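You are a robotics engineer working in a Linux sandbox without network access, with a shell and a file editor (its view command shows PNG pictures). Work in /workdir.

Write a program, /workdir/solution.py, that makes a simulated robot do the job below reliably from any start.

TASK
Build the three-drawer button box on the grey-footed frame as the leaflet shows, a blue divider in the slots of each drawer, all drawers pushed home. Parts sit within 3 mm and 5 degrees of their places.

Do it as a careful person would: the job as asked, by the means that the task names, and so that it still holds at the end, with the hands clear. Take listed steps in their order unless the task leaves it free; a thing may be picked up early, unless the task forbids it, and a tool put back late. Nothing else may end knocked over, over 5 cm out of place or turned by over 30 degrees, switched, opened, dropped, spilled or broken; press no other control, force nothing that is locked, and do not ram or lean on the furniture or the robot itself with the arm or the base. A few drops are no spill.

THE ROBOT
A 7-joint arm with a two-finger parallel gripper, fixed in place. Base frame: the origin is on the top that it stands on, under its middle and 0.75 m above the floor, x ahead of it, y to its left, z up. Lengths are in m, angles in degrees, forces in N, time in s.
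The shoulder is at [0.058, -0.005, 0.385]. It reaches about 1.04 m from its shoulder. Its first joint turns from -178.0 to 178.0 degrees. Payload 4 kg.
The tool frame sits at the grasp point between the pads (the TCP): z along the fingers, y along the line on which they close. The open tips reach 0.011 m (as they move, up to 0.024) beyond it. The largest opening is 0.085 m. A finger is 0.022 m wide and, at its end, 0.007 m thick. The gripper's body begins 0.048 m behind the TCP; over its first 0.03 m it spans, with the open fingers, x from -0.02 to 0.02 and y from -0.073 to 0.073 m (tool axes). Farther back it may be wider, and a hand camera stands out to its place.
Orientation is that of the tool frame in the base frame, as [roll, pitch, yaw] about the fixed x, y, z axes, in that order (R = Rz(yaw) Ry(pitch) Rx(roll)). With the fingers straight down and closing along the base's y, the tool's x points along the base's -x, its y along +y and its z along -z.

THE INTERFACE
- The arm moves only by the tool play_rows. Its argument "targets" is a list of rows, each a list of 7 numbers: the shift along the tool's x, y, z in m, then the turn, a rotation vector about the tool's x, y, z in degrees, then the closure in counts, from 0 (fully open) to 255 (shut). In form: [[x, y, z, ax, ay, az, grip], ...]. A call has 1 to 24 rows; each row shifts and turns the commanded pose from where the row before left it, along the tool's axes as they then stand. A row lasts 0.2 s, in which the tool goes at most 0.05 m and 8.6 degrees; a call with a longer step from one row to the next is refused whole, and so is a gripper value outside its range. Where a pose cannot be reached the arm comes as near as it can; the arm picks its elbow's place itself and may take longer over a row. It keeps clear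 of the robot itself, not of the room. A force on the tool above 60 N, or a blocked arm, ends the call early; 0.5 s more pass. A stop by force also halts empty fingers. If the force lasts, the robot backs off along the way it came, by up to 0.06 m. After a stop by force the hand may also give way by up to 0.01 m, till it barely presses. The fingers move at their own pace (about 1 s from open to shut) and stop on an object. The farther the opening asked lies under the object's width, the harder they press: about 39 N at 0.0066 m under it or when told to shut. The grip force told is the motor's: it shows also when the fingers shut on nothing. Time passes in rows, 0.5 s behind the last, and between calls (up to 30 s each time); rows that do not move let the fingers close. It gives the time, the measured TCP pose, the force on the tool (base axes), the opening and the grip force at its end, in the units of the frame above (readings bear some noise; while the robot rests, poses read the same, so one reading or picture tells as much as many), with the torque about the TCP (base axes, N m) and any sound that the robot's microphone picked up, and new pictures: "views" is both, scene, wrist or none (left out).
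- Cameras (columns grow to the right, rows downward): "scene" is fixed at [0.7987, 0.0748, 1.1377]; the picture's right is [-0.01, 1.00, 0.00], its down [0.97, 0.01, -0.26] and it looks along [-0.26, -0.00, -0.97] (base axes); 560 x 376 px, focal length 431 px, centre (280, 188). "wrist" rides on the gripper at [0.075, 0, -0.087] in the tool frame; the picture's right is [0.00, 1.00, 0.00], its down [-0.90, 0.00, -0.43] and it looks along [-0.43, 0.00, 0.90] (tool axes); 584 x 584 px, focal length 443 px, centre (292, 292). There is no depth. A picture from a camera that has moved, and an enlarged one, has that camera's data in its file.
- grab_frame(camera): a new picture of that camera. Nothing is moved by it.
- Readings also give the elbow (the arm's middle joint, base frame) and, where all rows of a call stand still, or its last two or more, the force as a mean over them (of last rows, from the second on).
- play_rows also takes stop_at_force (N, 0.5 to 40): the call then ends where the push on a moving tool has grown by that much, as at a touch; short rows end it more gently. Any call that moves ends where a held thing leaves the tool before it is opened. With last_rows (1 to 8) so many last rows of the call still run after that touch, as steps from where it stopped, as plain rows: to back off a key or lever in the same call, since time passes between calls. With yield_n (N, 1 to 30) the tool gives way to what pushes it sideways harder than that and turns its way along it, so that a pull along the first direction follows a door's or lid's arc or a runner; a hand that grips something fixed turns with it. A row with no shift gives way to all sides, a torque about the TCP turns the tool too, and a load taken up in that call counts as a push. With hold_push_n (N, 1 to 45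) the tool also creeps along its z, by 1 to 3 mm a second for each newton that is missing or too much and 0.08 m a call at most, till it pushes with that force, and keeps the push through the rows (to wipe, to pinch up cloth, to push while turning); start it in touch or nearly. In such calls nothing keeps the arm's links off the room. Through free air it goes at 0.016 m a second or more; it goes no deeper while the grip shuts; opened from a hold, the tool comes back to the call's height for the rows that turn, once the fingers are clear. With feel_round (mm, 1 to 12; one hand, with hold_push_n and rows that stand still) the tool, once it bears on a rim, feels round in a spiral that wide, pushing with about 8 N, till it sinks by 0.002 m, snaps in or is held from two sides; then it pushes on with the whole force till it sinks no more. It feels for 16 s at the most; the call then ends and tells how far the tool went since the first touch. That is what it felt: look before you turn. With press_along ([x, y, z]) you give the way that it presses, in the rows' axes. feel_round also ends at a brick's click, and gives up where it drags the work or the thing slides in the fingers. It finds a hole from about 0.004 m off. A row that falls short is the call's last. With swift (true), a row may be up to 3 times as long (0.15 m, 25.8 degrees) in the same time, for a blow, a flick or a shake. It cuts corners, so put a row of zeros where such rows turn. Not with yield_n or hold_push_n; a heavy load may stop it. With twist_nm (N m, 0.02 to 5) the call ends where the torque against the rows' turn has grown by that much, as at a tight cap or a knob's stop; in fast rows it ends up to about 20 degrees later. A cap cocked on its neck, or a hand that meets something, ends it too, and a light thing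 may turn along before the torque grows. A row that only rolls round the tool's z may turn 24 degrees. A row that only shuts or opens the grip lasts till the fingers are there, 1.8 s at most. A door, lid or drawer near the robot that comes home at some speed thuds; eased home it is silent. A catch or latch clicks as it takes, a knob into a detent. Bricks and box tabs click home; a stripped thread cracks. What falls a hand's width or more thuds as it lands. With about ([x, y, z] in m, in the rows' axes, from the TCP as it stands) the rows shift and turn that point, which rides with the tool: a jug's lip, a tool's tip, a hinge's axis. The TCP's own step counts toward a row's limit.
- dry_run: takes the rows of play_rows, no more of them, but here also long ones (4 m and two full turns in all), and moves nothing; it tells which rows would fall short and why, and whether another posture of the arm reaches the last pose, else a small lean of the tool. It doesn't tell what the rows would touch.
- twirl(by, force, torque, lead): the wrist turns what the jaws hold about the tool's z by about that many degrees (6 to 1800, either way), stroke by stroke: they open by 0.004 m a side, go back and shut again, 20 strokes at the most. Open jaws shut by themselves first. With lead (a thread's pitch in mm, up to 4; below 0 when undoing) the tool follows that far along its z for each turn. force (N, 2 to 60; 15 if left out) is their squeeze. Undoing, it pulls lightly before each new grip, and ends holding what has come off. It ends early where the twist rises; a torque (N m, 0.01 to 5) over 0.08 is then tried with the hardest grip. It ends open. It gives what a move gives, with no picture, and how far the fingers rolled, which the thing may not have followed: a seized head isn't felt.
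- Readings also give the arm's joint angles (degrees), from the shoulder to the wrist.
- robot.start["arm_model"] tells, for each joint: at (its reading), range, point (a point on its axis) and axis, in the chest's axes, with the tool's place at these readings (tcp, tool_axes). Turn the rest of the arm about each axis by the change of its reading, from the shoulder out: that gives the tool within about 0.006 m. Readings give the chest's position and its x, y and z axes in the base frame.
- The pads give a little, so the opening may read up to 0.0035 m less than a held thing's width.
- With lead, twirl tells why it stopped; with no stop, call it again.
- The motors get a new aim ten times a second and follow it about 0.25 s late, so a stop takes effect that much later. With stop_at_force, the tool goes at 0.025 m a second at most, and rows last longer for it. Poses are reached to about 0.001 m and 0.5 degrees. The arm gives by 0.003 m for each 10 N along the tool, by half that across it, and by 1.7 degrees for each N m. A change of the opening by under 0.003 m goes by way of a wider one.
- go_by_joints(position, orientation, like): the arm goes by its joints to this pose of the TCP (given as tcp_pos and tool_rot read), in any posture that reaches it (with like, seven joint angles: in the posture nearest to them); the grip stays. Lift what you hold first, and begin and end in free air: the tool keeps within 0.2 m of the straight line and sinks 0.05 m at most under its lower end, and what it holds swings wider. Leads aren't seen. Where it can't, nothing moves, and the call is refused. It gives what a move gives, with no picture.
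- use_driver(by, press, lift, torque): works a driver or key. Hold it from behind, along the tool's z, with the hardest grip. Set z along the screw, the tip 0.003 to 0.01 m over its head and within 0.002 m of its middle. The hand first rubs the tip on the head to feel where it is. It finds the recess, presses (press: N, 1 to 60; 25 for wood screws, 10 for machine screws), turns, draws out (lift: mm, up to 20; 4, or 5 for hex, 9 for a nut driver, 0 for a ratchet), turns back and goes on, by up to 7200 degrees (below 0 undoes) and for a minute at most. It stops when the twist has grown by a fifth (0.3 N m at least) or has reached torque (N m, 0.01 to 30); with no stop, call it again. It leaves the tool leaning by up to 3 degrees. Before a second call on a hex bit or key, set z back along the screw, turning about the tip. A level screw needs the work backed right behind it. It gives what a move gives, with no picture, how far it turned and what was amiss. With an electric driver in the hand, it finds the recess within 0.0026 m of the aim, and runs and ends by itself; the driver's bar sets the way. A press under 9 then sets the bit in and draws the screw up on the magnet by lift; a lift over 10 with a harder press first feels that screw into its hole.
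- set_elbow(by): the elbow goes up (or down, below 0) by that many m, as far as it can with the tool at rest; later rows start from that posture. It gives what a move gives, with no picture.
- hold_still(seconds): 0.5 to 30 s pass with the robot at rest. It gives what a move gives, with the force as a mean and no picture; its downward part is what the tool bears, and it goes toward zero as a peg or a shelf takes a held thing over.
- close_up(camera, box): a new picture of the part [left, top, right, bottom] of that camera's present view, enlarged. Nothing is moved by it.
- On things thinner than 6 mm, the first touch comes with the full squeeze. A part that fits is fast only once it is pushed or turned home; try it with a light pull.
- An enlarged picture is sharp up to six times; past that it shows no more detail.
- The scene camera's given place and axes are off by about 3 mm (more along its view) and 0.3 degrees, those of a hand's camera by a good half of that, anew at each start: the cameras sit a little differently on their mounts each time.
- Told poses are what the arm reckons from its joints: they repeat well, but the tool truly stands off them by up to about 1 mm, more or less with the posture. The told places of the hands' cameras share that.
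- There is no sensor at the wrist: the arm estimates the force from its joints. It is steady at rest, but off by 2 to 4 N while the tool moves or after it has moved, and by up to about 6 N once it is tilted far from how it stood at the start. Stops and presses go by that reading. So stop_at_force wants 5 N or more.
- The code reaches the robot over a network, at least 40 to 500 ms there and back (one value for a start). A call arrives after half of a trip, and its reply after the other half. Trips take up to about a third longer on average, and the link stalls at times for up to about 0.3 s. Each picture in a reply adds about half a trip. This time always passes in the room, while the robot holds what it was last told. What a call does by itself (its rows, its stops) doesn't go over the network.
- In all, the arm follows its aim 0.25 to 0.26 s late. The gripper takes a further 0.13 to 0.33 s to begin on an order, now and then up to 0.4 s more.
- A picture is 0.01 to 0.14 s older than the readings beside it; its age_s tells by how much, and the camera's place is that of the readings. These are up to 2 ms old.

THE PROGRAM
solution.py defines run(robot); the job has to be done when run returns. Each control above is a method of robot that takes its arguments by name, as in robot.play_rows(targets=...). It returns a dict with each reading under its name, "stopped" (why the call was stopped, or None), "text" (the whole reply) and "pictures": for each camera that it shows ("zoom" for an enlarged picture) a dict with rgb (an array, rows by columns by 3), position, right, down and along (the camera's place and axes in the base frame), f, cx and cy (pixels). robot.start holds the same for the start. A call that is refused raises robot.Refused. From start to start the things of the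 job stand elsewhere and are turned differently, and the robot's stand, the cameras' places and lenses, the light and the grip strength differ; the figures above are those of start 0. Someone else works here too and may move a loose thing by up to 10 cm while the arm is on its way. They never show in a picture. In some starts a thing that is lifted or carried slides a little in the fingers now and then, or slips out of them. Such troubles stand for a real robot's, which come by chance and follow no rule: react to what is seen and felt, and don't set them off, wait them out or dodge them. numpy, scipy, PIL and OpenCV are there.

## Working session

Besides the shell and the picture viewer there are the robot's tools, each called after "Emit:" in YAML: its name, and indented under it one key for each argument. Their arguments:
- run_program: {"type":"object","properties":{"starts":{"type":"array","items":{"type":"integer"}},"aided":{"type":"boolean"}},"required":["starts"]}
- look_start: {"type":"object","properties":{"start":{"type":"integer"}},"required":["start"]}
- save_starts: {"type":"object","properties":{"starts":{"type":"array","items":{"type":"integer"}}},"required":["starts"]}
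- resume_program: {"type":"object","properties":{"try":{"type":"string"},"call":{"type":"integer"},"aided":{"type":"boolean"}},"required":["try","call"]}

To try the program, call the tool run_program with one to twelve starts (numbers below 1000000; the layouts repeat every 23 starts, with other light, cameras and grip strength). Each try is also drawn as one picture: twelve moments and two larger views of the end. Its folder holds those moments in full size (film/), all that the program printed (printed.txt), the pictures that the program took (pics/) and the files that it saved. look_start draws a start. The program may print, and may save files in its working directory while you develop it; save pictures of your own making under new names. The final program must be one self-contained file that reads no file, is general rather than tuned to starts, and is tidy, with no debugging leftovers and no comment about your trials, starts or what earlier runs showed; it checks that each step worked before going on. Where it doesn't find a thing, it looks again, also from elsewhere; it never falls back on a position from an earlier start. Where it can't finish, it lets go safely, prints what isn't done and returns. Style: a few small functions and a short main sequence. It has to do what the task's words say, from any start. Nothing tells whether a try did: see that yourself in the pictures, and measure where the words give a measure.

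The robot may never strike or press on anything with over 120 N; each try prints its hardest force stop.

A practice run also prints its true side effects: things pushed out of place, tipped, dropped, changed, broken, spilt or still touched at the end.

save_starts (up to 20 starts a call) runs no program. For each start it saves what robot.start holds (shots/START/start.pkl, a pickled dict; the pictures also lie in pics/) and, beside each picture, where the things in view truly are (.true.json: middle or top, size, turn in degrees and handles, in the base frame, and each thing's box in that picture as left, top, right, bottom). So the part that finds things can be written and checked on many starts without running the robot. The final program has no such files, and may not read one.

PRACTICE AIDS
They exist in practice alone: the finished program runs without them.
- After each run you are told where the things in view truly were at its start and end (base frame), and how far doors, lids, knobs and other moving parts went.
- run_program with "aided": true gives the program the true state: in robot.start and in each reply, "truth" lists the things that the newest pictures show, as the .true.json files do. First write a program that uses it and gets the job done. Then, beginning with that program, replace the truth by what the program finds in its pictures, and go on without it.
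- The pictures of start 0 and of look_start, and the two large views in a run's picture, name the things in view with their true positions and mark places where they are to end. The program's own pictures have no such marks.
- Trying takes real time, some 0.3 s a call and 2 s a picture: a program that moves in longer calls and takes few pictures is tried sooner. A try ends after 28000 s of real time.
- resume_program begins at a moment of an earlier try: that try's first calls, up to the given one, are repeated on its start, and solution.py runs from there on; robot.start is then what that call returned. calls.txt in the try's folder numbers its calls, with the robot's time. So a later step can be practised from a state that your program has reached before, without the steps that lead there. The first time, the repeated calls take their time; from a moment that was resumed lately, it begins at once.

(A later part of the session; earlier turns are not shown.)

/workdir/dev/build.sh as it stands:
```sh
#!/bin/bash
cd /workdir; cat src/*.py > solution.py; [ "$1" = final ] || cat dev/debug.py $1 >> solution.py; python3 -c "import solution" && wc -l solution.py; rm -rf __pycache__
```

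```bash
cd /workdir && sed -n 1,270p src/f_job.py
```

```text
# ---------------------------------------------------------------- looking

class Job:
    """What is known of the table: fixed things, loose parts, the box so far, and the part in the hand."""

    def __init__(self, robot):
        self.arm, self.loose, self.stack = Arm(robot), [], []
        self.fixed = {kind: Thing(kind, pose()) for kind in ('stand', 'table')}
        self.held = self.grip = self.plan = self.dropped = self.wood = None
        self.rests = []         # where the held part is set down if it doesn't go onto the box
        self.failed = []        # tool poses of grasps that came to nothing
        self.box_seen = False
        self.misses = 0         # how often the present step's part has been tried in its seat

    @property
    def done(self):
        return max(0, len(self.stack) - 1)

    @property
    def top_frame(self):
        return [t for t in self.stack if t.kind in ('base', 'frame')][-1]

    @property
    def known(self):
        return self.loose + self.stack * self.box_seen

    @property
    def open_parts(self):
        """Those that a divider can fall into."""
        return [t for t in self.loose if t.kind != 'divider'] + [t for t in self.stack[-1:] if t.kind == 'drawer']

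    def things(self, *without):
        return [t for t in [*self.fixed.values(), *self.loose, *self.stack] if t not in without]

    def carried_at(self, tool):
        return [hand(tool, max(18, self.arm.width))] + ([] if self.held is None else [self.held.at(tool @ self.grip)])

    def gap_at(self, tool, things):
        return min(carried.gap(things) for carried in self.carried_at(tool))

    def missing(self):
        needed = collections.Counter(STEPS[self.done:] + [self.done] * (not self.box_seen))
        return needed - collections.Counter(t.kind for t in [*self.loose, self.held] if t)

    def move(self, thing, where):
        """Takes a thing's new pose; a frame of the box takes the whole box along."""
        thing.pose = where
        if thing in self.stack:
            for part, place in zip(self.stack, PLACES):
                part.pose = where @ pose(place - PLACES[self.stack.index(thing)])

    def add(self, thing):
        if thing.kind == self.done:
            self.stack, self.box_seen = self.stack or [Thing('base', thing.pose)], True
            self.move(self.stack[0], thing.pose)
        else:
            self.loose = [t for t in self.loose if t.kind != thing.kind or norm(t.middle - thing.middle) > 15] + [thing]

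    def accounts_for(self, spot):
        return any(norm((t.middle - spot)[:2]) < 60 for t in self.known)

    def forget(self, thing):
        if thing in self.stack:
            self.box_seen = False
        self.loose = [t for t in self.loose if t is not thing]


def close_up(job, camera, view, spot):
    half = int(min(125 * view.scale(spot), view.size.min() / 2 - 1))
    u, v = np.clip(view.project(spot), half, view.size - half - 1).astype(int).tolist()
    close = job.arm.view(camera, [u - half, v - half, u + half, v + half])
    close.blockers = view.blockers
    return close


def levelled(thing, height):
    return thing.at(pose((*thing.pose[:2, 3], height), (0, 0, heading(thing.pose[:3, 0]))))


def search_boxes(job, camera, view):
    """Identifies what stands at each likely spot, until no box part is missing."""
    frame, tray, drawer = (Thing(kind, pose()) for kind in ('frame', 'tray', 'drawer'))
    box = Thing(job.done, pose((0, 0, 8)))
    spots = box_spots(view)
    if job.done and not job.box_seen:
        spots = [job.stack[0].middle] + box_spots(view, job.stack[-1].middle[2] * 0.7) + spots
    for spot in spots:
        if set(job.missing()) - {'divider'} and not job.accounts_for(spot):
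            close = close_up(job, camera, view, spot + (0, 0, 25))
            found = identify(close, spot, [frame, tray, drawer, box], job.known, reach=36)
            if found.kind in ('frame', 0):
                if (footed := has_foot(close, found)) is None:
                    continue
                found = identify(close, found.middle, [box if footed else frame], job.known, reach=12)
            if found.share > GOOD and found.kind in job.missing() and found.gap([job.fixed['stand']]) > -30:
                job.add(levelled(found, 8 * (found.kind == job.done)))


def search_rack(job, camera, view):
    """Finds the rack, with the dividers that stand in it to begin with."""
    for spot in rack_spots(view):
        if 'rack' not in job.fixed and not job.accounts_for(spot):
            close = close_up(job, camera, view, spot + (0, 0, 25))
            found = identify(close, spot, [Thing('full rack', pose())], job.known, reach=36)
            if found.share > GOOD and found.surplus > 80:
                job.fixed['rack'] = Thing('rack', levelled(found, 0).pose)
                job.loose += [Thing('divider', job.fixed['rack'].pose @ pose(slot)) for slot in SLOTS]


def divider_near(job, close, spot):
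    """A divider, standing or fallen, that accounts for blue which the known ones don't."""
    blue = blue_only(close, [t for t in job.known if t.kind == 'divider'])
    standing = identify(blue, spot, [Thing('divider', pose((0, 0, 6)))], job.known, reach=66)
    fallen = identify_fallen(blue, spot, 'divider', job.known, reach=66)
    lies = plausible(blue, fallen) and fallen.surplus > standing.surplus + 10 and abs(fallen.pose[2, 2]) < 0.9
    found = fallen if lies else standing
    if found.share < 0.5 or found.surplus < 10 or blueness(blue, found) < 0.2:
        return None
    return found if lies else levelled(found, 6)


def search_dividers(job, camera, view):
    """Picks the dividers that have got lost out of each blue spot."""
    for spot in divider_spots(view) * ('rack' in job.fixed):
        if 'divider' in job.missing():
            close = close_up(job, camera, view, spot + (0, 0, 25))
            for _ in SLOTS:
                if 'divider' not in job.missing() or (found := divider_near(job, close, spot)) is None:
                    break
                job.add(found)


def search_dropped(job, camera, view):
    """Looks for the box part that last left the hand: at a slant on the table below, and on the box if that is near."""
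    part, fits = job.dropped, []
    if part is None or part.kind not in set(job.missing()) - {'divider'}:
        return
    near = norm((part.middle - job.top_frame.middle)[:2]) < 150
    for spot in [part.middle * (1, 1, 0)] + [apply(job.top_frame.pose, (0, 0, z)) for z in (4, 44) if near]:
        fit = identify_fallen(close_up(job, camera, view, spot + (0, 0, 25)), spot, part.kind, job.known, reach=66)
        if fit.share > GOOD and fit.surplus > 40 and plausible(view, fit) and fit.gap(job.stack) > -12:
            fits.append(fit)
    if fits:
        job.add(max(fits, key=lambda t: t.surplus))


def search_inside(job, camera, view):
    """Looks for a divider inside the other parts. Unless it stands in the slots, it is taken to lie on the floor."""
    for part in job.open_parts * ('rack' in job.fixed):
        dividers = [t for t in [*job.known, job.held] if t and t.kind == 'divider']
        opening = Thing('opening', part.pose, block((-45, 45), (-48, 48), (15, 16)))
        area = np.sum(unknown_blue(view, dividers) & view.outline(opening)) / view.scale(part.middle) ** 2
        if area > 200 and 'divider' in job.missing():
            seated = Thing('divider', part.pose @ pose(SEATS['divider']))
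            fit = locate(close_up(job, camera, view, part.middle), seated, (6, 6, 0, 0, 0, 2), job.known)
            job.add(fit if fit.share > 0.85 else seated.turned((0, 90, 0)).resting(apply(part.pose, (28, 0, 3))))


def room_corner(leaflet, rack, wood):
    """The room's walls, square to the rack: one just behind the leaflet's prop, one just past the table's left end."""
    yaw = heading(leaflet.pose[:3, 0])
    where = pose(leaflet.middle * (1, 1, 0), (0, 0, yaw + wrap(4 * (heading(rack.pose[:3, 0]) - yaw)) / 4))
    end = apply(inv(where), GRID[around(wood, 0, 24) > 0.9])[:, 0].min() - 60
    walls = block((end, 2000), (150, 900), (0, 2000)) + block((-2000, end), (-2000, 900), (0, 2000))
    return Thing('corner', where, walls)


def park(job, turn, lean):
    """Draws the arm in toward its stand, clear of the scene camera's view, with the wrist camera looking out."""
    arm, scene = job.arm, 1000 * np.array(job.arm.robot.start['pictures']['scene']['position'])
    bearing = np.clip(heading(scene - SHOULDER) + turn, -100, 70)
    goal, high = outward(bearing, 360, 450, lean), raised(arm.tool, max(0, 360 - arm.tool[2, 3]))
    path = [within_reach(spin(wrap(bearing - heading(wrist_of(high))) * k / 8) @ high) for k in range(8)]
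    walls = [t for t in job.fixed.values() if t.kind == 'corner']
    with contextlib.suppress(Trouble):      # a swing goes wide, so the arm first turns away from the walls
        arm.follow(*path[:1 + sum(hand(tool).gap(walls) < 200 for tool in path)])
    if hand(goal, arm.width).gap(job.fixed.values()) > 30:
        arm.swing(goal)


def survey(job):
    """Looks for everything that is missing, with both cameras and from one place after another."""
    for place in [None] * bool(job.stack) + [(0, 25), (-50, 35), (50, 35), (0, 55), (0, 0)]:
        if place:
            park(job, *place)
        else:
            travel(job, within_reach(raised(job.arm.tool, min(140, 400 - job.arm.tool[2, 3]))))
        for camera in ('scene', 'wrist') if place else ('wrist', 'scene'):
            view = job.arm.view(camera)
            view.blockers = job.carried_at(job.arm.tool)
            if camera == 'scene' and place:
                job.wood = table_maps(view, 0)[0]
                leaflet = find_leaflet(view)
                if leaflet.share > GOOD:
                    job.fixed['leaflet'] = leaflet.grown(8)
            for search in (search_boxes, search_rack, search_dropped, search_inside, search_dividers):
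                search(job, camera, view)
            if 'leaflet' in job.fixed and 'rack' in job.fixed and 'corner' not in job.fixed:
                job.fixed['corner'] = room_corner(job.fixed['leaflet'], job.fixed['rack'], job.wood)
            if not job.missing() and 'leaflet' in job.fixed:
                return


def look(job):
    """A wrist view, with the held part measured anew in it, since it may slide in the fingers."""
    view, tool, part = job.arm.view('wrist'), job.arm.tool, job.held
    if part is not None:
        if job.arm.width < 1:
            raise Trouble('the hand is empty')
        fit = in_hand(view, part.at(tool @ job.grip), tool, job.things())
        if fit.count and fit.share < 0.4:
            raise Slid(f'the {part.kind} cannot be made out in the fingers')
        part.pose, job.grip = fit.pose, inv(tool) @ fit.pose
        view.blockers.append(fit.grown(1))
    return view


def refresh(job, view, things, reach, slack=RESTING):
    """Measures anew those of the things that the view shows well."""
    for thing in things:
        fit = locate(view, thing, (reach, reach, 0, 0, 0, 2), job.things(thing), slack)
        if fit.share > GOOD and fit.surplus > 25:
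            thing.pose = fit.pose


def refresh_drawer(job, view, drawer):
    """Measures the box's top drawer anew. If it has come out, it counts as a loose part again."""
    home, out = (locate(view, drawer, (1.5, reach, 0, 0, 0, 2), job.things(drawer), KNOWN, drawer.pose)
                 for reach in (1.5, 24))
    if out.share > max(GOOD, home.share + 0.1) and out.error(drawer.pose) > 3 or 0 < max(out.share, home.share) < 0.55:
        drawer.pose = out.pose
        job.loose.append(job.stack.pop())
        raise Trouble('the drawer has come out')
    refresh(job, view, [drawer], 1.5, KNOWN)


def sight(job, thing, tool, doubt=(100, 100, 0)):
    """Goes to look at a thing with the hand turned as at that tool pose, and measures it.
    A drawer of the box is found by way of its frame."""
    travel(job, viewpoint(job, thing, tool), doubt)
    view, outer = look(job), job.top_frame if thing in job.stack else thing
    perched = thing.kind == 'divider' and thing.gap(job.stack) > 5      # it may stand on the rack, or on the table
    fit = locate(view, outer, (16, 16, 12 * perched, 0, 0, 7), job.things(outer))
    if thing in job.loose and (fit.share < 0.85 or not thing.upright):
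        fallen = settled(view, locate_fallen(view, fit, job.things(thing)), job.things(thing))
        fit = fallen if fallen.share > fit.share + 0.1 or not thing.upright else fit
    if fit.share < GOOD or not (fit.upright or plausible(view, fit)):
        job.forget(thing)
        raise Trouble(f'the {thing.kind} is not where it was')
    job.move(outer, fit.pose)
    if thing in job.loose:
        job.add(thing)      # in case it has been counted twice
    if thing is not outer:
        refresh_drawer(job, view, thing)
    refresh(job, view, [t for t in job.things(thing, *job.stack) if t.kind in ('frame', 'drawer', 'tray', 'rack')], 10)
    return view


# ---------------------------------------------------------------- handling

DITHERS = [(0, 0, 0), (0, 0, 0), (0.8, 0, 0), (-0.8, 0, 0), (0, -0.8, 0)]     # added to the aim, try by try


def travel(job, goal, doubt=0, down=True):
    """Goes up, across just clear of everything, and down to the goal, or else stays above it."""
    job.arm.glide(clear_height(job, route(job.arm.tool, goal), doubt))
    if down:
        job.arm.follow(goal, goal)
```

```bash
cd /workdir && sed -n 271,520p src/f_job.py; cat dev/debug.py dev/sum.sh
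```

```text
def pinch(job, part, grasp):
    """Closes the fingers on a part; gives the part as it should then be."""
    arm, (*before, tool) = job.arm, approach(part, grasp)
    travel(job, before[0], down=False)
    arm.grip(grasp.opening)
    feel = 4 * (grasp.width > 3)        # beside a flat divider, the fingertips feel for what it lies on
    if arm.ease(*before, raised(tool, -feel), step=5) > 3 + 1.5 * feel:
        raise Trouble(f'the fingers met something on the way to the {part.kind}')
    if feel:
        arm.follow(raised(arm.tool, 1.2))
    miss = offset(tool, arm.tool) * (1, 0, 1, 0, 1, 0)
    arm.grip(0)
    job.forget(part)
    if not 0.9 * grasp.width - 1.2 < arm.width < grasp.width + 2.5 + (grasp.roll + grasp.dip) / 3:
        raise Trouble(f'the fingers did not close on the {part.kind} as they should')
    return part.at(arm.tool @ inv(grasp.closed @ pose(miss[:3], miss[3:])))


def fetch(job, plan):
    """Pinches the plan's part, notes how it shows in the fingers, and lifts it off."""
    arm, part, grasp, believed = job.arm, plan.part, plan.grasp, plan.part.pose
    tool = part.pose @ grasp.opened
    job.failed.append(tool)
    if abs(arm.joints[2]) > 50 or abs(arm.joints[4]) > 90:      # the arm has grown twisted
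        park(job, 0, 0)
    sight(job, part, raised(tool, 20))
    if part.error(believed) > 35 or picking_effort(job, part, grasp) == np.inf:
        raise Trouble(f'the {part.kind} lies otherwise than it seemed')
    fit = pinch(job, part, grasp)
    job.failed.pop()
    if part.kind != 'divider':
        view, slack = arm.view('wrist'), FIRM + SLIDING * (0.5 + grasp.roll / 8)
        fit = locate(view, fit, (0, 2, 0, 0, 0, 0), job.things(part), FIRM, arm.tool)
        fit = traced(view, locate(view, fit, (1.5, 0, grasp.roll / 8, 0, 0, 0), (), slack, arm.tool))
    job.held, job.plan, job.grip, part.edges = part, plan, inv(arm.tool) @ fit.pose, fit.edges
    job.rests = [plan.target] * (plan.target.host is None)
    if part.kind != 'divider' and part.upright and part.corners[:, 2].min() < 5:
        job.rests.append(Target(None, part.pose))
        job.wood[norm((GRID - part.middle)[..., :2], axis=2) < 90] = 1
    arm.follow(raised(arm.tool, 20), step=8)


def let_go(job, where):
    part, job.held = job.held, None
    part.pose, part.edges, job.dropped = where, None, part.at(where)
    job.arm.release()
    if part in job.stack:
        job.box_seen = True
    else:
        job.loose.append(part)


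def handiest(job, targets):
    """The target that suits the held part best as it sits in the fingers, if any does."""
    start = Plan(0, job.held, job.plan.grasp._replace(closed=inv(job.grip)))
    return best_transfer(job, job.held, [start], targets).target


def resting_place(job):
    """Where the held part can be set down: as planned, where it came from, on a bare spot, or straight below."""
    for targets in [*([rest] for rest in job.rests), rests_for(job, job.held)]:
        if target := handiest(job, targets):
            return target.seat
    below = job.held.at(job.arm.tool @ job.grip)
    return below.resting(below.middle * (1, 1, 0)).pose


def set_down(job):
    """Lowers the held part until it bears, allowing that it may hang low in the fingers, and lets go."""
    place = resting_place(job)
    travel(job, raised(place, 45) @ inv(job.grip), (0, 0, 45), down=False)
    job.arm.ease(raised(place, -1) @ inv(job.grip), step=4, force=10)
    let_go(job, place)


def way_in(kind, target):
    """Offsets from the seat, in the axes of the host, through which a part goes home.
    A close-fitting part goes in tilted, its low end first and then against its wall, which makes room for the other."""
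    out = -target.pull
    if kind == 'drawer':
        return [pose((-2.3, out, 54), (0, 4, 0)), *2 * [pose((-2.3, out, 45.5), (0, 4, 0))],
                *2 * [pose((0.9, out, 45.5), (0, 4, 0))], pose((1.2, out, 39)), pose((0, out, 30)), pose((0, out, 2)),
                *3 * [pose((0, 0.8, 2))], pose((0, 0.8, -1))]
    if kind == 'divider':
        return [pose((0, -3, 46), (-5, 0, 0)), *2 * [pose((0, -3, 37), (-5, 0, 0))],
                *2 * [pose((0, 0.7, 37), (-5, 0, 0))], pose((0, 1, 32)), pose((0, 0.7, -1))]
    return [pose((0, 0, 13)), pose((0, 0, -1))]


def insert(job, target):
    """Lowers the held part into its seat, sliding a drawer home, and checks that it sits there."""
    arm, part, way = job.arm, job.held, way_in(job.held.kind, target)

    def tool_at(step):
        return target.host.pose @ pose(DITHERS[job.misses % len(DITHERS)]) @ step @ target.seat @ inv(job.grip)

    sight(job, target.host, raised(tool_at(way[0]), -10))
    travel(job, raised(tool_at(way[0]), 4))
    refresh(job, look(job), [target.host], 3, KNOWN)
    arm.settle(tool_at(way[0]))
    arm.ease(*map(tool_at, way[1:]))
    job.misses += 1
    look(job)
    if part.error(goal_of(target)) > 3.5:
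        raise Trouble(f'the {part.kind} did not go home')


def confirm(job, part, target):
    """Checks, with a second look if need be, that the part that was let go sits in its place."""
    for _ in range(2):
        view = sight(job, part, job.arm.tool, 0)
        if part.kind in ('drawer', 'divider'):
            refresh(job, view, {job.top_frame, target.host}, 3, KNOWN)
        free, seated = (polish(view, part.at(p), p, KNOWN, job.things(part)) for p in (part.pose, goal_of(target)))
        if seated.share > free.share - 0.05:    # seen nearly edge-on, a part fits several poses alike
            part.pose = seated.pose
        if part.error(goal_of(target)) < 2.8:
            return
    raise Trouble(f'the {part.kind} is not in its place')


def push_home(job, divider, target):
    """Where a divider has dragged its drawer out a little, pinches it again and pushes the drawer back by it."""
    drawer, tool, back = target.host, inv(job.grip), target.host.pose[:3, 1]
    out = -offset(job.top_frame.pose @ pose(SEATS['drawer']), drawer.pose)[1]
    if out > 1.2:
        pinch(job, divider, job.plan.grasp._replace(opened=tool, closed=tool))
        job.held, drawer.pose = divider, moved(drawer.pose, back * out)
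        job.arm.ease(moved(job.arm.tool, back * (out + 1)))
        let_go(job, goal_of(target))
        confirm(job, divider, target)


def install(job):
    """Puts the held part onto the box, in the handiest way that its grip allows."""
    part, target = job.held, handiest(job, targets_for(job, job.held.kind)) or job.plan.target
    insert(job, target)
    let_go(job, part.pose)
    confirm(job, part, target)
    if part.kind == 'divider':
        push_home(job, part, target)
    job.forget(part)
    job.stack.append(part)
    job.misses = 0


def drag(job, part):
    """Draws a lying divider into the open with the shut fingertips."""
    arm, (press, shift) = job.arm, drag_for(job, part)
    travel(job, raised(press, 20), down=False)
    arm.grip(0)
    arm.ease(raised(press, -20), step=5)
    arm.follow(moved(raised(arm.tool, -3), shift), step=15)


def deliver(job):
    """Takes the held part to where its plan leads."""
    if job.plan.target.host is not None and job.held.kind == STEPS[job.done]:
        install(job)
    else:
        set_down(job)


def tip_out(job, holder):
    """Takes up a part in which a divider lies, turns it over above bare table, rocks it, and puts it back."""
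    if holder in job.stack:
        job.loose.append(job.stack.pop())
    plan = tipping_plan(job, holder)
    if plan.part is None:
        raise Trouble(f'the {holder.kind} with the divider in it cannot be taken')
    fetch(job, plan)
    path = tipping_path(job)
    travel(job, path[0])
    for tool in path:
        job.arm.swing(tool)
    job.arm.follow(*18 * [path[-1] @ pose(turn=(0, -7.5, 0)), path[-1]])
    for tool in path[::-1]:
        job.arm.swing(tool)
    deliver(job)


def make_way(job, kind):
    """Where no part can be taken: tips out a divider that lies in another part, draws one out of its corner,
    or has the parts looked for anew."""
    print(f'No {kind} can be taken as things lie')
    for part in strays(job)[:1] or [t for t in job.loose if t.kind == kind]:
        if part.kind == 'divider' and holder_of(job, part):
            job.forget(part)
            tip_out(job, holder_of(job, part))
        elif part.kind == 'divider' and not part.upright:
            believed = part.pose
            sight(job, part, pointing(part.middle + (0, 0, 40), heading(part.middle - SHOULDER)))
            if part.error(believed) < 5:
                job.forget(part)
                drag(job, part)
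        else:
            job.forget(part)


def attempt(job, kind):
    """One go at a step of the leaflet: its part is put in, or something is moved to make that possible."""
    if job.missing():
        survey(job)
    if not job.box_seen or 'rack' not in job.fixed:
        raise Trouble('the grey-footed frame or the rack is not to be seen')
    if job.held is None:
        plan = choose_plan(job, kind)
        if plan.part is None:
            return make_way(job, kind)
        fetch(job, plan)
    deliver(job)


def recover(job, put_back):
    """Gets the hand clear, and sets a held part down if asked to."""
    arm = job.arm
    if job.held is not None and arm.width < 1:
        job.dropped, job.held = job.held.at(arm.tool @ job.grip), None
    if job.held is None:
        arm.release()
    arm.follow(clear_height(job, [arm.tool])[0], step=10)
    if put_back and job.held is not None:
        set_down(job)


def build(job):
    """Works through the steps; a part that has slid, or missed its seat three times, is gripped anew."""
    goes, trouble = collections.Counter(), None
    while job.done < len(STEPS) and goes[job.done] < 20:
        goes[job.done] += 1
        try:
            if trouble:
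                recover(job, put_back=isinstance(trouble, Slid) or job.misses % 3 == 0 < job.misses)
            trouble = attempt(job, STEPS[job.done])
        except (Trouble, job.arm.robot.Refused, ValueError) as error:       # the last: a picture shows nothing to fit
            print(f'Step {job.done + 1}: {error}')
            trouble = error


def run(robot):
    job = Job(robot)
    build(job)
    with contextlib.suppress(Trouble):
        recover(job, put_back=True)
    with contextlib.suppress(Trouble):
        job.arm.follow(within_reach(raised(job.arm.tool, 100)))
    if job.done < len(STEPS):
        print('Not done:', ', '.join(STEPS[job.done:]))


# ================= DEBUG LAYER (development builds only) =================
import pickle as _pk, time as _tm, sys as _sy
np.set_printoptions(suppress=True, precision=1, linewidth=200)
_S = {'n': 0, 'clock': 0, 'calls': 0, 't0': _tm.time(), 'log': [], 'job': None}
import builtins as _bi
def _p(*a):
    with open('dbg.txt', 'a') as f: _bi.print(f"[{_S['clock']:6.1f} c{_S['calls']}]", *a, file=f)
def print(*a):
    _bi.print(*a)
    with open('dbg.txt', 'a') as f: _bi.print(*a, file=f)
def _ps(T):
    return f"{T[:3,3]} yaw {heading(T[:3,0]):.2f} tilt {np.degrees(T[2,0]):.2f},{np.degrees(T[2,1]):.2f}"
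class _Proxy:
    def __init__(s, r): s._r = r; s.start = r.start; s.Refused = r.Refused
    def __getattr__(s, name):
        f = getattr(s._r, name)
        def g(**kw):
            _S['calls'] += 1
            try: r = f(**kw)
            except s.Refused as e:
                _p('REFUSED', name, str(e)[:200]); _S['log'].append((name, kw, e.args)); raise
            _S['log'].append((name, kw, r)); _S['clock'] = r.get('clock', _S['clock']); _S['last'] = r
            if r.get('stopped'): _p('   STOP', r['stopped'][:60], r.get('force'), r.get('tcp_pos'), r.get('joint angles'))
            extra = [l for l in r['text'].split('\n') if any(w in l.lower() for w in ('sound', 'heard', 'thud', 'click', 'short', 'leant', 'out of reach')) and name != 'set_elbow']
            if name == 'set_elbow': _p('   elbow', r['joint angles'])
            if extra: _p('   TEXT', extra)
            return r
        return g
_view0 = Arm.view
def _view(self, camera, box=None):
    v = _view0(self, camera, box); r = _S['last']['pictures']
    _S['n'] += 1; v.n = _S['n']; v.canvas = cv2.resize((r['zoom'] if box else r[camera])['rgb'][..., ::-1], None, fx=1.5, fy=1.5, interpolation=cv2.INTER_CUBIC)
    if not _S.get('quiet'): cv2.imwrite(f'v{v.n:03d}.jpg', v.canvas)
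    return v
Arm.view = _view
def _draw(view, t, others):
    px, nm, _ = view.sight(t, pose(), others)
    if len(px) and not _S.get('quiet'):
        miss, c = view.nearest_edges(px, nm, 2)
        for p, ok in zip(px, (abs(miss) < 1) & (c > 0.015)):
            cv2.circle(view.canvas, tuple(np.round((p * 1.5 + .25) * 4).astype(int)), 4, (0, 255, 0) if ok else (0, 0, 255), -1, cv2.LINE_AA, 2)
        cv2.imwrite(f'v{view.n:03d}.jpg', view.canvas)
    return len(px)
_locate0, _identify0 = locate, identify
def locate(view, thing, reach, others=(), slack=RESTING, pivot=None):
    t = _locate0(view, thing, reach, others, slack, pivot)
    who = _sy._getframe(1).f_code.co_name
    if who not in ('__init__', 'identify', 'slid_box', 'in_hand', '<listcomp>', '<genexpr>', 'refresh_drawer', 'settled') and (t.share > 0 or who != 'refresh'):
        n = _draw(view, t, others) if who != 'refresh' or t.share > GOOD else t.count
        if who != 'refresh' or n > 60 and (thing in _S['job'].stack or norm(offset(thing.pose, t.pose)[:3]) > 7 and t.share > GOOD):
            d = offset(thing.pose, t.pose) if pivot is None else offset(pivot, t.pose @ inv(thing.pose) @ pivot)
            _p(f'   v{view.n} {who} {t.kind} share {t.share:.2f} n {n:.0f} d {d[:3]} {np.round(d[3:],2).tolist()}', _ps(t.pose) if who != 'look' else '')
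    return t
def identify(view, spot, rests, others=(), reach=30):
    t = _identify0(view, spot, rests, others, reach); n = _draw(view, t, others)
    _p(f'   v{view.n} identify {t.kind} share {t.share:.2f} surplus {t.surplus:.0f} blue {blueness(view, t):.2f} n {n}', _ps(t.pose)); return t
_in_hand0 = in_hand
def in_hand(view, held, tool, others):
    try: t = _in_hand0(view, held, tool, others)
    except Slid:
        _draw(view, held, others); _p(f'   v{view.n} in_hand {held.kind} TOO FAR'); raise
    n = _draw(view, t, others); d = offset(tool, t.pose @ inv(held.pose) @ tool)
    _p(f'   v{view.n} in_hand {t.kind} share {t.share:.2f} n {n} d {d[:3]} {np.round(d[3:],2).tolist()}', 'SLID' if abs(d[[0,2,4]]).max() > .2 else '', strip_marks(view, tool) if t.kind == 'divider' else ''); return t
_ease0 = Arm.ease
def _ease(self, *a, **k):
    goal = a[-1]; d0 = offset(self.tool, goal); r = _ease0(self, *a, **k)
    d = offset(self.tool, goal); _p(f"   ease {norm(d0[:3]):.0f} left {goal[:3,3]-self.tool[:3,3]} {d[3:]} F {_S['last']['force']}"); return r
Arm.ease = _ease
def _trace(name, show):
    f = globals()[name]
    def g(job, *a, **k):
        _S['job'] = job; _p(name, show(job, *a, **k)); return f(job, *a, **k)
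    globals()[name] = g
_trace('fetch', lambda j, p: f"{p.part.kind} {_ps(p.part.pose)} at {p.grasp.closed[:3,3]} down {(p.part.pose @ p.grasp.opened)[:3,2]} roll {p.grasp.roll} w {p.grasp.width} dip {p.grasp.dip} cost {p.cost:.1f} joints {j.arm.joints}" + (f' DETOUR to {_ps(goal_of(p.target))}' if p.target.host not in j.stack else ''))
_trace('insert', lambda j, t: f"{j.held.kind} pull {t.pull} misses {j.misses} w {j.arm.width:.1f} joints {j.arm.joints}")
_trace('let_go', lambda j, w: f"{_ps(w)} joints {j.arm.joints} ideal {posture(j.arm.tool)}")
_trace('survey', lambda j: dict(j.missing()))
_trace('park', lambda j, *a: a)
_trace('drag', lambda j, t: f'{t.middle} up {t.pose[2,:3]} along {heading(t.pose[:3,1]):.0f}')
_trace('tip_out', lambda j, t: f'{t.kind} {t.middle}')
_trace('set_down', lambda j: f'w {j.arm.width:.1f}')
_trace('recover', lambda j, put_back: f'put_back {put_back} w {j.arm.width:.1f}')
_settled0 = settled
def settled(view, thing, others):
    _p(f'   v{view.n} free {thing.kind} share {thing.share:.2f} surplus {thing.surplus:.0f} mid {thing.middle} up {np.round(thing.pose[2,:3],2).tolist()}')
    t = _settled0(view, thing, others); n = _draw(view, t, ())
    _p(f'   v{view.n} fallen {t.kind} share {t.share:.2f} surplus {t.surplus:.0f} blue {blueness(view, t):.2f} mid {t.middle} low {t.corners[:,2].min():.1f} up {np.round(t.pose[2,:3],2).tolist()}'); return t
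_push0 = push_home
def push_home(job, divider, target):
    out = lambda: -offset(job.top_frame.pose @ pose(SEATS['drawer']), target.host.pose)[1]
    o = out(); _push0(job, divider, target); _p(f'   drawn_out {o:.1f} {out():.1f}')
_foot0 = has_foot
def has_foot(view, frame):
    o = _foot0(view, frame); _p(f'   v{view.n} has_foot {o}'); return o
_err0 = Thing.error
def _err(self, where):
    e = _err0(self, where); d = offset(where, self.pose); who = _sy._getframe(1).f_code.co_name
    if who not in ('<lambda>', 'in_hand', 'look', 'slid_box', 'slid_divider'): _p(f'   {who} error {self.kind} {e:.1f} {d[:3]} {d[3:]}')
    return e
Thing.error = _err
_attempt0 = attempt
def attempt(job, kind):
    _S['job'] = job
    if job.held is None and job.stack:
        st = {k: v for k, v in vars(job).items() if k not in ('arm', 'plan', 'rests')}
        def raw(t): return (t.kind, t.pose, t.boxes)
        st.update(loose=[raw(t) for t in job.loose], stack=[raw(t) for t in job.stack], fixed={k: raw(t) for k, t in job.fixed.items()}, dropped=job.dropped and raw(job.dropped))
        _pk.dump((st, job.arm.mount, job.arm.closure, job.arm.lens, job.arm.robot.start['pictures']['scene']), open(f"state{_S['calls']}.pkl", 'wb'))
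    _p('attempt', job.done, kind)
    return _attempt0(job, kind)
_run0 = run
def run(robot):
    try: _run0(_Proxy(robot))
    finally:
        _p('END real', round(_tm.time() - _S['t0']), 'done', _S['job'].done if _S['job'] else None)
        if not _S.get('quiet'): _pk.dump((robot.start, _S['log']), open('log.pkl', 'wb'))
#!/bin/bash
# summary of runs: dev/sum.sh 022
for d in /workdir/runs/$1_*; do echo "== $(basename $d) $(grep END $d/dbg.txt | cut -c1-80) elbows $(grep -c '   elbow' $d/dbg.txt)"; grep -h "^Step\|^No \|LET GO\|^Not done\|DETOUR\|REFUSED\|leant\|out of reach\|Traceback\|Error" $d/dbg.txt | sed 's/ joints.*DETOUR/ DETOUR/; s/; the commanded.*//' | cut -c1-230; done
```

```bash
cd /workdir && dev/build.sh && df -h /workdir | tail -1 && awk 'length>120' src/*.py | wc -l
```

```text
1693 solution.py
/dev/vda        252G   18G   64G  22% /
0
```

Emit:
run_program:
  starts: [60,61,62,63,64,65,66,67,68,69,70,71]

```text
start 60: the program ran to its end; ended at 573 s after 258 calls; force stops 0; side effects: none; picture: runs/045_start60/film.png
truly, at the start (base frame, m): grey-footed drawer frame middle [0.256, 0.291, 0.033], turned -104.0 degrees; white drawer frame middle [0.227, 0.08, 0.029], turned 76.0 degrees; white drawer frame middle [0.44, 0.238, 0.029], turned -15.0 degrees; white top tray middle [0.465, -0.052, 0.013], turned 94.0 degrees; frosted drawer middle [0.273, 0.492, 0.022], turned -70.0 degrees; blue divider middle [0.252, 0.605, 0.025], turned 90.0 degrees; frosted drawer middle [0.455, 0.573, 0.022], turned -83.0 degrees; blue divider middle [0.252, 0.645, 0.025], turned 90.0 degrees; frosted drawer middle [0.215, 0.789, 0.022], turned -53.0 degrees; blue divider middle [0.252, 0.685, 0.025], turned 90.0 degrees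; leaflet middle [-0.008, 0.458, 0.133], turned 77.0 degrees
truly, at the end (base frame, m): grey-footed drawer frame middle [0.257, 0.29, 0.033], turned -104.0 degrees; white drawer frame middle [0.256, 0.291, 0.137], turned -104.0 degrees; white drawer frame middle [0.255, 0.291, 0.087], turned -104.0 degrees; white top tray middle [0.256, 0.291, 0.171], turned -104.0 degrees; frosted drawer middle [0.246, 0.294, 0.134], turned -104.0 degrees; leaflet middle [-0.008, 0.458, 0.133], turned 77.0 degrees

start 61: the program ran to its end; ended at 630 s after 314 calls; force stops 0; side effects: none; picture: runs/045_start61/film.png
truly, at the start (base frame, m): grey-footed drawer frame middle [0.345, 0.058, 0.033], turned 152.0 degrees; white drawer frame middle [0.515, -0.043, 0.029], turned 29.0 degrees; white drawer frame middle [0.351, -0.185, 0.029], turned 45.0 degrees; white top tray middle [0.145, -0.27, 0.013], turned -92.0 degrees; frosted drawer middle [0.527, 0.213, 0.022], turned 60.0 degrees; blue divider middle [0.606, 0.32, 0.025], turned 45.0 degrees; frosted drawer middle [0.683, 0.114, 0.022], turned -15.0 degrees; blue divider middle [0.634, 0.349, 0.025], turned 45.0 degrees; frosted drawer middle [0.82, 0.35, 0.022], turned 47.0 degrees; blue divider middle [0.662, 0.377, 0.025], turned 45.0 degrees
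truly, at the end (base frame, m): grey-footed drawer frame middle [0.342, 0.056, 0.033], turned 150.0 degrees; white drawer frame middle [0.342, 0.058, 0.087], turned 150.0 degrees; white drawer frame middle [0.342, 0.057, 0.137], turned 150.0 degrees; white top tray middle [0.342, 0.058, 0.171], turned -30.0 degrees; frosted drawer middle [0.347, 0.067, 0.034], turned 150.0 degrees; blue divider middle [0.343, 0.059, 0.034], turned -30.0 degrees; frosted drawer middle [0.348, 0.066, 0.084], turned 150.0 degrees; blue divider middle [0.344, 0.058, 0.084], turned 151.0 degrees; frosted drawer middle [0.347, 0.066, 0.134], turned 150.0 degrees; blue divider middle [0.342, 0.058, 0.134], turned -30.0 degrees; leaflet middle [0.367, 0.419, 0.133], turned 38.0 degrees
Step 6: the frame has moved in the fingers
Step 7: the drawer has moved in the fingers

start 62: the program ran to its end; ended at 514 s after 288 calls; force stops 0; side effects: none; picture: runs/045_start62/film.png
truly, at the start (base frame, m): grey-footed drawer frame middle [0.531, 0.178, 0.033], turned 10.0 degrees; white drawer frame middle [0.723, 0.218, 0.029], turned 74.0 degrees; white drawer frame middle [0.658, 0.386, 0.029], turned -177.0 degrees; white top tray middle [0.936, 0.2, 0.013], turned -140.0 degrees; frosted drawer middle [0.347, 0.193, 0.022], turned 179.0 degrees; blue divider middle [0.245, 0.202, 0.025], turned 180.0 degrees; frosted drawer middle [0.45, 0.365, 0.022], turned 28.0 degrees; blue divider middle [0.205, 0.202, 0.025], turned 180.0 degrees; frosted drawer middle [0.146, 0.36, 0.022], turned 137.0 degrees; blue divider middle [0.165, 0.202, 0.025], turned 180.0 degrees; leaflet middle [0.454, -0.037, 0.133], turned 174.0 degrees
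truly, at the end (base frame, m): grey-footed drawer frame middle [0.532, 0.181, 0.033], turned 10.0 degrees; white drawer frame middle [0.532, 0.18, 0.087], turned 10.0 degrees; white drawer frame middle [0.532, 0.18, 0.137], turned 10.0 degrees; white top tray middle [0.533, 0.18, 0.171], turned -170.0 degrees; frosted drawer middle [0.535, 0.17, 0.134], turned 10.0 degrees; blue divider middle [0.531, 0.179, 0.034], turned 10.0 degrees; blue divider middle [0.533, 0.179, 0.084], turned 10.0 degrees; frosted drawer middle [0.533, 0.17, 0.034], turned 10.0 degrees; blue divider middle [0.533, 0.179, 0.134], turned -170.0 degrees; leaflet middle [0.454, -0.037, 0.133], turned 174.0 degrees
Step 1: stopped in row 7: the held thing left the tool; the commanded pose is now the measured one
Step 6: the frame did not go home

start 63: the program ran to its end; ended at 559 s after 305 calls; force stops 0; side effects: none; picture: runs/045_start63/film.png
truly, at the start (base frame, m): grey-footed drawer frame middle [0.521, 0.209, 0.033], turned -179.0 degrees; white drawer frame middle [0.785, 0.395, 0.029], turned 88.0 degrees; white drawer frame middle [0.527, 0.373, 0.029], turned 86.0 degrees; white top tray middle [0.92, 0.179, 0.013], turned -9.0 degrees; frosted drawer middle [0.35, 0.142, 0.022], turned -98.0 degrees; blue divider middle [0.245, 0.202, 0.025], turned 180.0 degrees; frosted drawer middle [0.34, 0.379, 0.022], turned -154.0 degrees; blue divider middle [0.205, 0.202, 0.025], turned 180.0 degrees; frosted drawer middle [0.114, 0.368, 0.022], turned 83.0 degrees; blue divider middle [0.165, 0.202, 0.025], turned 180.0 degrees
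truly, at the end (base frame, m): grey-footed drawer frame middle [0.521, 0.208, 0.033], turned -179.0 degrees; white drawer frame middle [0.521, 0.209, 0.137], turned -179.0 degrees; white drawer frame middle [0.521, 0.21, 0.087], turned -179.0 degrees; white top tray middle [0.521, 0.209, 0.171], turned 1.0 degrees; frosted drawer middle [0.521, 0.22, 0.084], turned -179.0 degrees; blue divider middle [0.521, 0.21, 0.084], turned -179.0 degrees; frosted drawer middle [0.521, 0.22, 0.034], turned -179.0 degrees; blue divider middle [0.522, 0.211, 0.034], turned 1.0 degrees; frosted drawer middle [0.522, 0.219, 0.134], turned -179.0 degrees; blue divider middle [0.522, 0.21, 0.134], turned -179.0 degrees; leaflet middle [0.397, -0.084, 0.133], turned -171.0 degrees
Step 3: the frame did not go home
Step 7: the drawer has moved in the fingers
Step 9: the tray has moved in the fingers

start 64: the program ran to its end; ended at 665 s after 299 calls; force stops 0; side effects: none; picture: runs/045_start64/film.png
truly, at the start (base frame, m): grey-footed drawer frame middle [0.256, 0.328, 0.033], turned 167.0 degrees; white drawer frame middle [0.203, 0.108, 0.029], turned -111.0 degrees; white drawer frame middle [0.435, 0.209, 0.029], turned 106.0 degrees; white top tray middle [0.42, -0.14, 0.013], turned 89.0 degrees; frosted drawer middle [0.242, 0.501, 0.022], turned -18.0 degrees; blue divider middle [0.252, 0.605, 0.025], turned 90.0 degrees; frosted drawer middle [0.428, 0.475, 0.022], turned -12.0 degrees; blue divider middle [0.252, 0.645, 0.025], turned 90.0 degrees; frosted drawer middle [0.415, 0.669, 0.022], turned 107.0 degrees; blue divider middle [0.252, 0.685, 0.025], turned 90.0 degrees
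truly, at the end (base frame, m): grey-footed drawer frame middle [0.256, 0.327, 0.033], turned 167.0 degrees; white drawer frame middle [0.256, 0.329, 0.137], turned 167.0 degrees; white drawer frame middle [0.256, 0.329, 0.087], turned 167.0 degrees; white top tray middle [0.256, 0.329, 0.171], turned 167.0 degrees; frosted drawer middle [0.259, 0.339, 0.084], turned 167.0 degrees; frosted drawer middle [0.259, 0.339, 0.034], turned 167.0 degrees; frosted drawer middle [0.257, 0.339, 0.134], turned 167.0 degrees; leaflet middle [0.011, 0.484, 0.133], turned 96.0 degrees
Step 4: the drawer has moved in the fingers
Step 9: stopped in row 1: the held thing left the tool; the commanded pose is now the measured one

start 65: the program ran to its end; ended at 794 s after 385 calls; force stops 0; side effects: none; picture: runs/045_start65/film.png
truly, at the start (base frame, m): grey-footed drawer frame middle [0.328, 0.04, 0.033], turned -108.0 degrees; white drawer frame middle [0.537, -0.04, 0.029], turned 168.0 degrees; white drawer frame middle [0.387, -0.184, 0.029], turned -141.0 degrees; white top tray middle [0.143, -0.244, 0.013], turned 152.0 degrees; frosted drawer middle [0.564, 0.224, 0.022], turned 46.0 degrees; blue divider middle [0.606, 0.32, 0.025], turned 45.0 degrees; frosted drawer middle [0.691, 0.068, 0.022], turned 118.0 degrees; blue divider middle [0.634, 0.349, 0.025], turned 45.0 degrees; frosted drawer middle [0.811, 0.245, 0.022], turned 125.0 degrees; blue divider middle [0.662, 0.377, 0.025], turned 45.0 degrees
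truly, at the end (base frame, m): grey-footed drawer frame middle [0.331, 0.039, 0.033], turned -109.0 degrees; white drawer frame middle [0.329, 0.04, 0.087], turned -109.0 degrees; white drawer frame middle [0.329, 0.04, 0.137], turned -109.0 degrees; white top tray middle [0.329, 0.04, 0.171], turned -109.0 degrees; leaflet middle [0.281, 0.377, 0.133], turned 48.0 degrees
Step 4: stopped in row 1: the held thing left the tool; the commanded pose is now the measured one
Step 4: stopped in row 9: the held thing left the tool; the commanded pose is now the measured one
Step 7: the drawer is not where it was
Step 7: the drawer has moved in the fingers
Step 7: the drawer has moved in the fingers
Step 9: stopped in row 6: the held thing left the tool; the commanded pose is now the measured one

start 66: the program ran to its end; ended at 510 s after 272 calls; force stops 0; side effects: none; picture: runs/045_start66/film.png
truly, at the start (base frame, m): grey-footed drawer frame middle [0.242, 0.375, 0.033], turned -10.0 degrees; white drawer frame middle [0.223, 0.144, 0.029], turned 95.0 degrees; white drawer frame middle [0.443, 0.133, 0.029], turned 69.0 degrees; white top tray middle [0.341, -0.069, 0.013], turned 139.0 degrees; frosted drawer middle [0.446, 0.319, 0.022], turned 158.0 degrees; blue divider middle [0.252, 0.605, 0.025], turned 90.0 degrees; frosted drawer middle [0.442, 0.481, 0.022], turned 96.0 degrees; blue divider middle [0.252, 0.645, 0.025], turned 90.0 degrees; frosted drawer middle [0.418, 0.716, 0.022], turned -56.0 degrees; blue divider middle [0.252, 0.685, 0.025], turned 90.0 degrees; leaflet middle [-0.02, 0.455, 0.133], turned 75.0 degrees
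truly, at the end (base frame, m): grey-footed drawer frame middle [0.242, 0.379, 0.033], turned -10.0 degrees; white drawer frame middle [0.242, 0.377, 0.137], turned -10.0 degrees; white drawer frame middle [0.242, 0.377, 0.087], turned -10.0 degrees; white top tray middle [0.243, 0.377, 0.171], turned -10.0 degrees; frosted drawer middle [0.242, 0.367, 0.134], turned -10.0 degrees; leaflet middle [-0.02, 0.455, 0.133], turned 75.0 degrees
Step 3: the fingers did not close on the frame as they should

start 67: the program ran to its end; ended at 460 s after 264 calls; force stops 0; side effects: none; picture: runs/045_start67/film.png
truly, at the start (base frame, m): grey-footed drawer frame middle [0.577, 0.236, 0.033], turned 172.0 degrees; white drawer frame middle [0.748, 0.24, 0.029], turned 93.0 degrees; white drawer frame middle [0.564, 0.399, 0.029], turned 169.0 degrees; white top tray middle [0.973, 0.209, 0.013], turned 43.0 degrees; frosted drawer middle [0.342, 0.156, 0.022], turned 100.0 degrees; blue divider middle [0.245, 0.202, 0.025], turned -180.0 degrees; frosted drawer middle [0.384, 0.367, 0.022], turned -103.0 degrees; blue divider middle [0.205, 0.202, 0.025], turned -180.0 degrees; frosted drawer middle [0.186, 0.375, 0.022], turned 135.0 degrees; blue divider middle [0.165, 0.202, 0.025], turned -180.0 degrees
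truly, at the end (base frame, m): grey-footed drawer frame middle [0.577, 0.236, 0.033], turned 173.0 degrees; white drawer frame middle [0.577, 0.238, 0.137], turned 173.0 degrees; white drawer frame middle [0.577, 0.238, 0.087], turned 173.0 degrees; white top tray middle [0.577, 0.238, 0.171], turned -7.0 degrees; frosted drawer middle [0.579, 0.248, 0.134], turned 173.0 degrees; blue divider middle [0.577, 0.238, 0.084], turned 173.0 degrees; frosted drawer middle [0.579, 0.248, 0.034], turned 173.0 degrees; blue divider middle [0.578, 0.239, 0.034], turned 173.0 degrees; frosted drawer middle [0.578, 0.248, 0.084], turned 173.0 degrees; blue divider middle [0.578, 0.238, 0.134], turned -7.0 degrees; leaflet middle [0.459, -0.078, 0.133], turned 172.0 degrees
Step 2: the divider lies otherwise than it seemed

start 68: the program ran to its end; ended at 456 s after 251 calls; force stops 0; side effects: none; picture: runs/045_start68/film.png
truly, at the start (base frame, m): grey-footed drawer frame middle [0.241, 0.261, 0.033], turned -178.0 degrees; white drawer frame middle [0.251, 0.08, 0.029], turned 102.0 degrees; white drawer frame middle [0.431, 0.137, 0.029], turned 175.0 degrees; white top tray middle [0.243, -0.15, 0.013], turned -158.0 degrees; frosted drawer middle [0.339, 0.476, 0.022], turned 68.0 degrees; blue divider middle [0.252, 0.605, 0.025], turned 90.0 degrees; frosted drawer middle [0.419, 0.306, 0.022], turned 80.0 degrees; blue divider middle [0.252, 0.645, 0.025], turned 90.0 degrees; frosted drawer middle [0.443, 0.739, 0.022], turned -49.0 degrees; blue divider middle [0.252, 0.685, 0.025], turned 90.0 degrees
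truly, at the end (base frame, m): grey-footed drawer frame middle [0.242, 0.26, 0.033], turned -179.0 degrees; white drawer frame middle [0.242, 0.261, 0.137], turned -179.0 degrees; white drawer frame middle [0.242, 0.262, 0.087], turned -179.0 degrees; white top tray middle [0.242, 0.261, 0.171], turned 1.0 degrees; frosted drawer middle [0.243, 0.272, 0.084], turned -179.0 degrees; blue divider middle [0.243, 0.263, 0.034], turned -179.0 degrees; blue divider middle [0.243, 0.262, 0.084], turned 1.0 degrees; frosted drawer middle [0.242, 0.272, 0.134], turned -179.0 degrees; blue divider middle [0.243, 0.263, 0.134], turned 1.0 degrees; leaflet middle [0.033, 0.576, 0.133], turned 88.0 degrees

start 69: the program ran to its end; ended at 476 s after 265 calls; force stops 0; side effects: none; picture: runs/045_start69/film.png
truly, at the start (base frame, m): grey-footed drawer frame middle [0.453, 0.131, 0.033], turned -33.0 degrees; white drawer frame middle [0.282, 0.015, 0.029], turned 152.0 degrees; white drawer frame middle [0.251, -0.193, 0.029], turned 133.0 degrees; white top tray middle [0.077, -0.293, 0.013], turned -152.0 degrees; frosted drawer middle [0.649, 0.378, 0.022], turned -132.0 degrees; blue divider middle [0.535, 0.25, 0.025], turned 45.0 degrees; frosted drawer middle [0.565, -0.033, 0.022], turned -59.0 degrees; blue divider middle [0.564, 0.278, 0.025], turned 45.0 degrees; frosted drawer middle [0.709, 0.15, 0.022], turned 7.0 degrees; blue divider middle [0.592, 0.306, 0.025], turned 45.0 degrees
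truly, at the end (base frame, m): grey-footed drawer frame middle [0.454, 0.133, 0.033], turned -33.0 degrees; white drawer frame middle [0.453, 0.132, 0.137], turned -33.0 degrees; white drawer frame middle [0.453, 0.131, 0.087], turned -33.0 degrees; white top tray middle [0.453, 0.132, 0.171], turned 147.0 degrees; frosted drawer middle [0.448, 0.124, 0.134], turned -33.0 degrees; blue divider middle [0.454, 0.131, 0.084], turned -33.0 degrees; frosted drawer middle [0.448, 0.123, 0.034], turned -33.0 degrees; frosted drawer middle [0.448, 0.123, 0.084], turned -33.0 degrees; leaflet middle [0.29, 0.372, 0.133], turned 57.0 degrees
Step 1: the drawer is not where it was

start 70: the program ran to its end; ended at 624 s after 316 calls; force stops 0; side effects: none; picture: runs/045_start70/film.png
truly, at the start (base frame, m): grey-footed drawer frame middle [0.436, 0.053, 0.033], turned 73.0 degrees; white drawer frame middle [0.24, 0.14, 0.029], turned -22.0 degrees; white drawer frame middle [0.398, -0.147, 0.029], turned 79.0 degrees; white top tray middle [0.208, -0.122, 0.013], turned 109.0 degrees; frosted drawer middle [0.607, 0.013, 0.022], turned 175.0 degrees; blue divider middle [0.705, 0.048, 0.025], turned 0.0 degrees; frosted drawer middle [0.632, -0.165, 0.022], turned 81.0 degrees; blue divider middle [0.745, 0.048, 0.025], turned 0.0 degrees; frosted drawer middle [0.909, -0.061, 0.022], turned 72.0 degrees; blue divider middle [0.785, 0.048, 0.025], turned 0.0 degrees; leaflet middle [0.595, 0.314, 0.133], turned 6.0 degrees
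truly, at the end (base frame, m): grey-footed drawer frame middle [0.436, 0.054, 0.033], turned 73.0 degrees; white drawer frame middle [0.437, 0.053, 0.137], turned 73.0 degrees; white drawer frame middle [0.437, 0.053, 0.087], turned 73.0 degrees; white top tray middle [0.437, 0.053, 0.171], turned 73.0 degrees; frosted drawer middle [0.447, 0.049, 0.084], turned 73.0 degrees; frosted drawer middle [0.448, 0.05, 0.034], turned 73.0 degrees; frosted drawer middle [0.446, 0.049, 0.134], turned 73.0 degrees; leaflet middle [0.595, 0.314, 0.133], turned 6.0 degrees
Step 5: the divider has moved in the fingers
Step 5: the part has slipped out
Step 7: the drawer is not where it was
Step 7: the drawer did not go home

start 71: the program ran to its end; ended at 656 s after 366 calls; force stops 0; side effects: none; picture: runs/045_start71/film.png
truly, at the start (base frame, m): grey-footed drawer frame middle [0.519, -0.045, 0.033], turned -134.0 degrees; white drawer frame middle [0.302, 0.006, 0.029], turned -41.0 degrees; white drawer frame middle [0.378, -0.176, 0.029], turned -67.0 degrees; white top tray middle [0.217, -0.307, 0.013], turned -157.0 degrees; frosted drawer middle [0.467, 0.221, 0.022], turned 143.0 degrees; blue divider middle [0.571, 0.285, 0.025], turned 45.0 degrees; frosted drawer middle [0.636, 0.06, 0.022], turned 49.0 degrees; blue divider middle [0.599, 0.313, 0.025], turned 45.0 degrees; frosted drawer middle [0.751, 0.202, 0.022], turned 61.0 degrees; blue divider middle [0.627, 0.342, 0.025], turned 45.0 degrees; leaflet middle [0.27, 0.344, 0.133], turned 60.0 degrees
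truly, at the end (base frame, m): grey-footed drawer frame middle [0.521, -0.046, 0.033], turned -134.0 degrees; white drawer frame middle [0.52, -0.045, 0.137], turned -134.0 degrees; white drawer frame middle [0.519, -0.045, 0.087], turned -134.0 degrees; white top tray middle [0.52, -0.045, 0.171], turned 46.0 degrees; frosted drawer middle [0.513, -0.037, 0.134], turned -134.0 degrees
Step 2: the divider has moved in the fingers
Step 2: the divider is not where it was
Step 7: stopped in row 8: the held thing left the tool; the commanded pose is now the measured one
```

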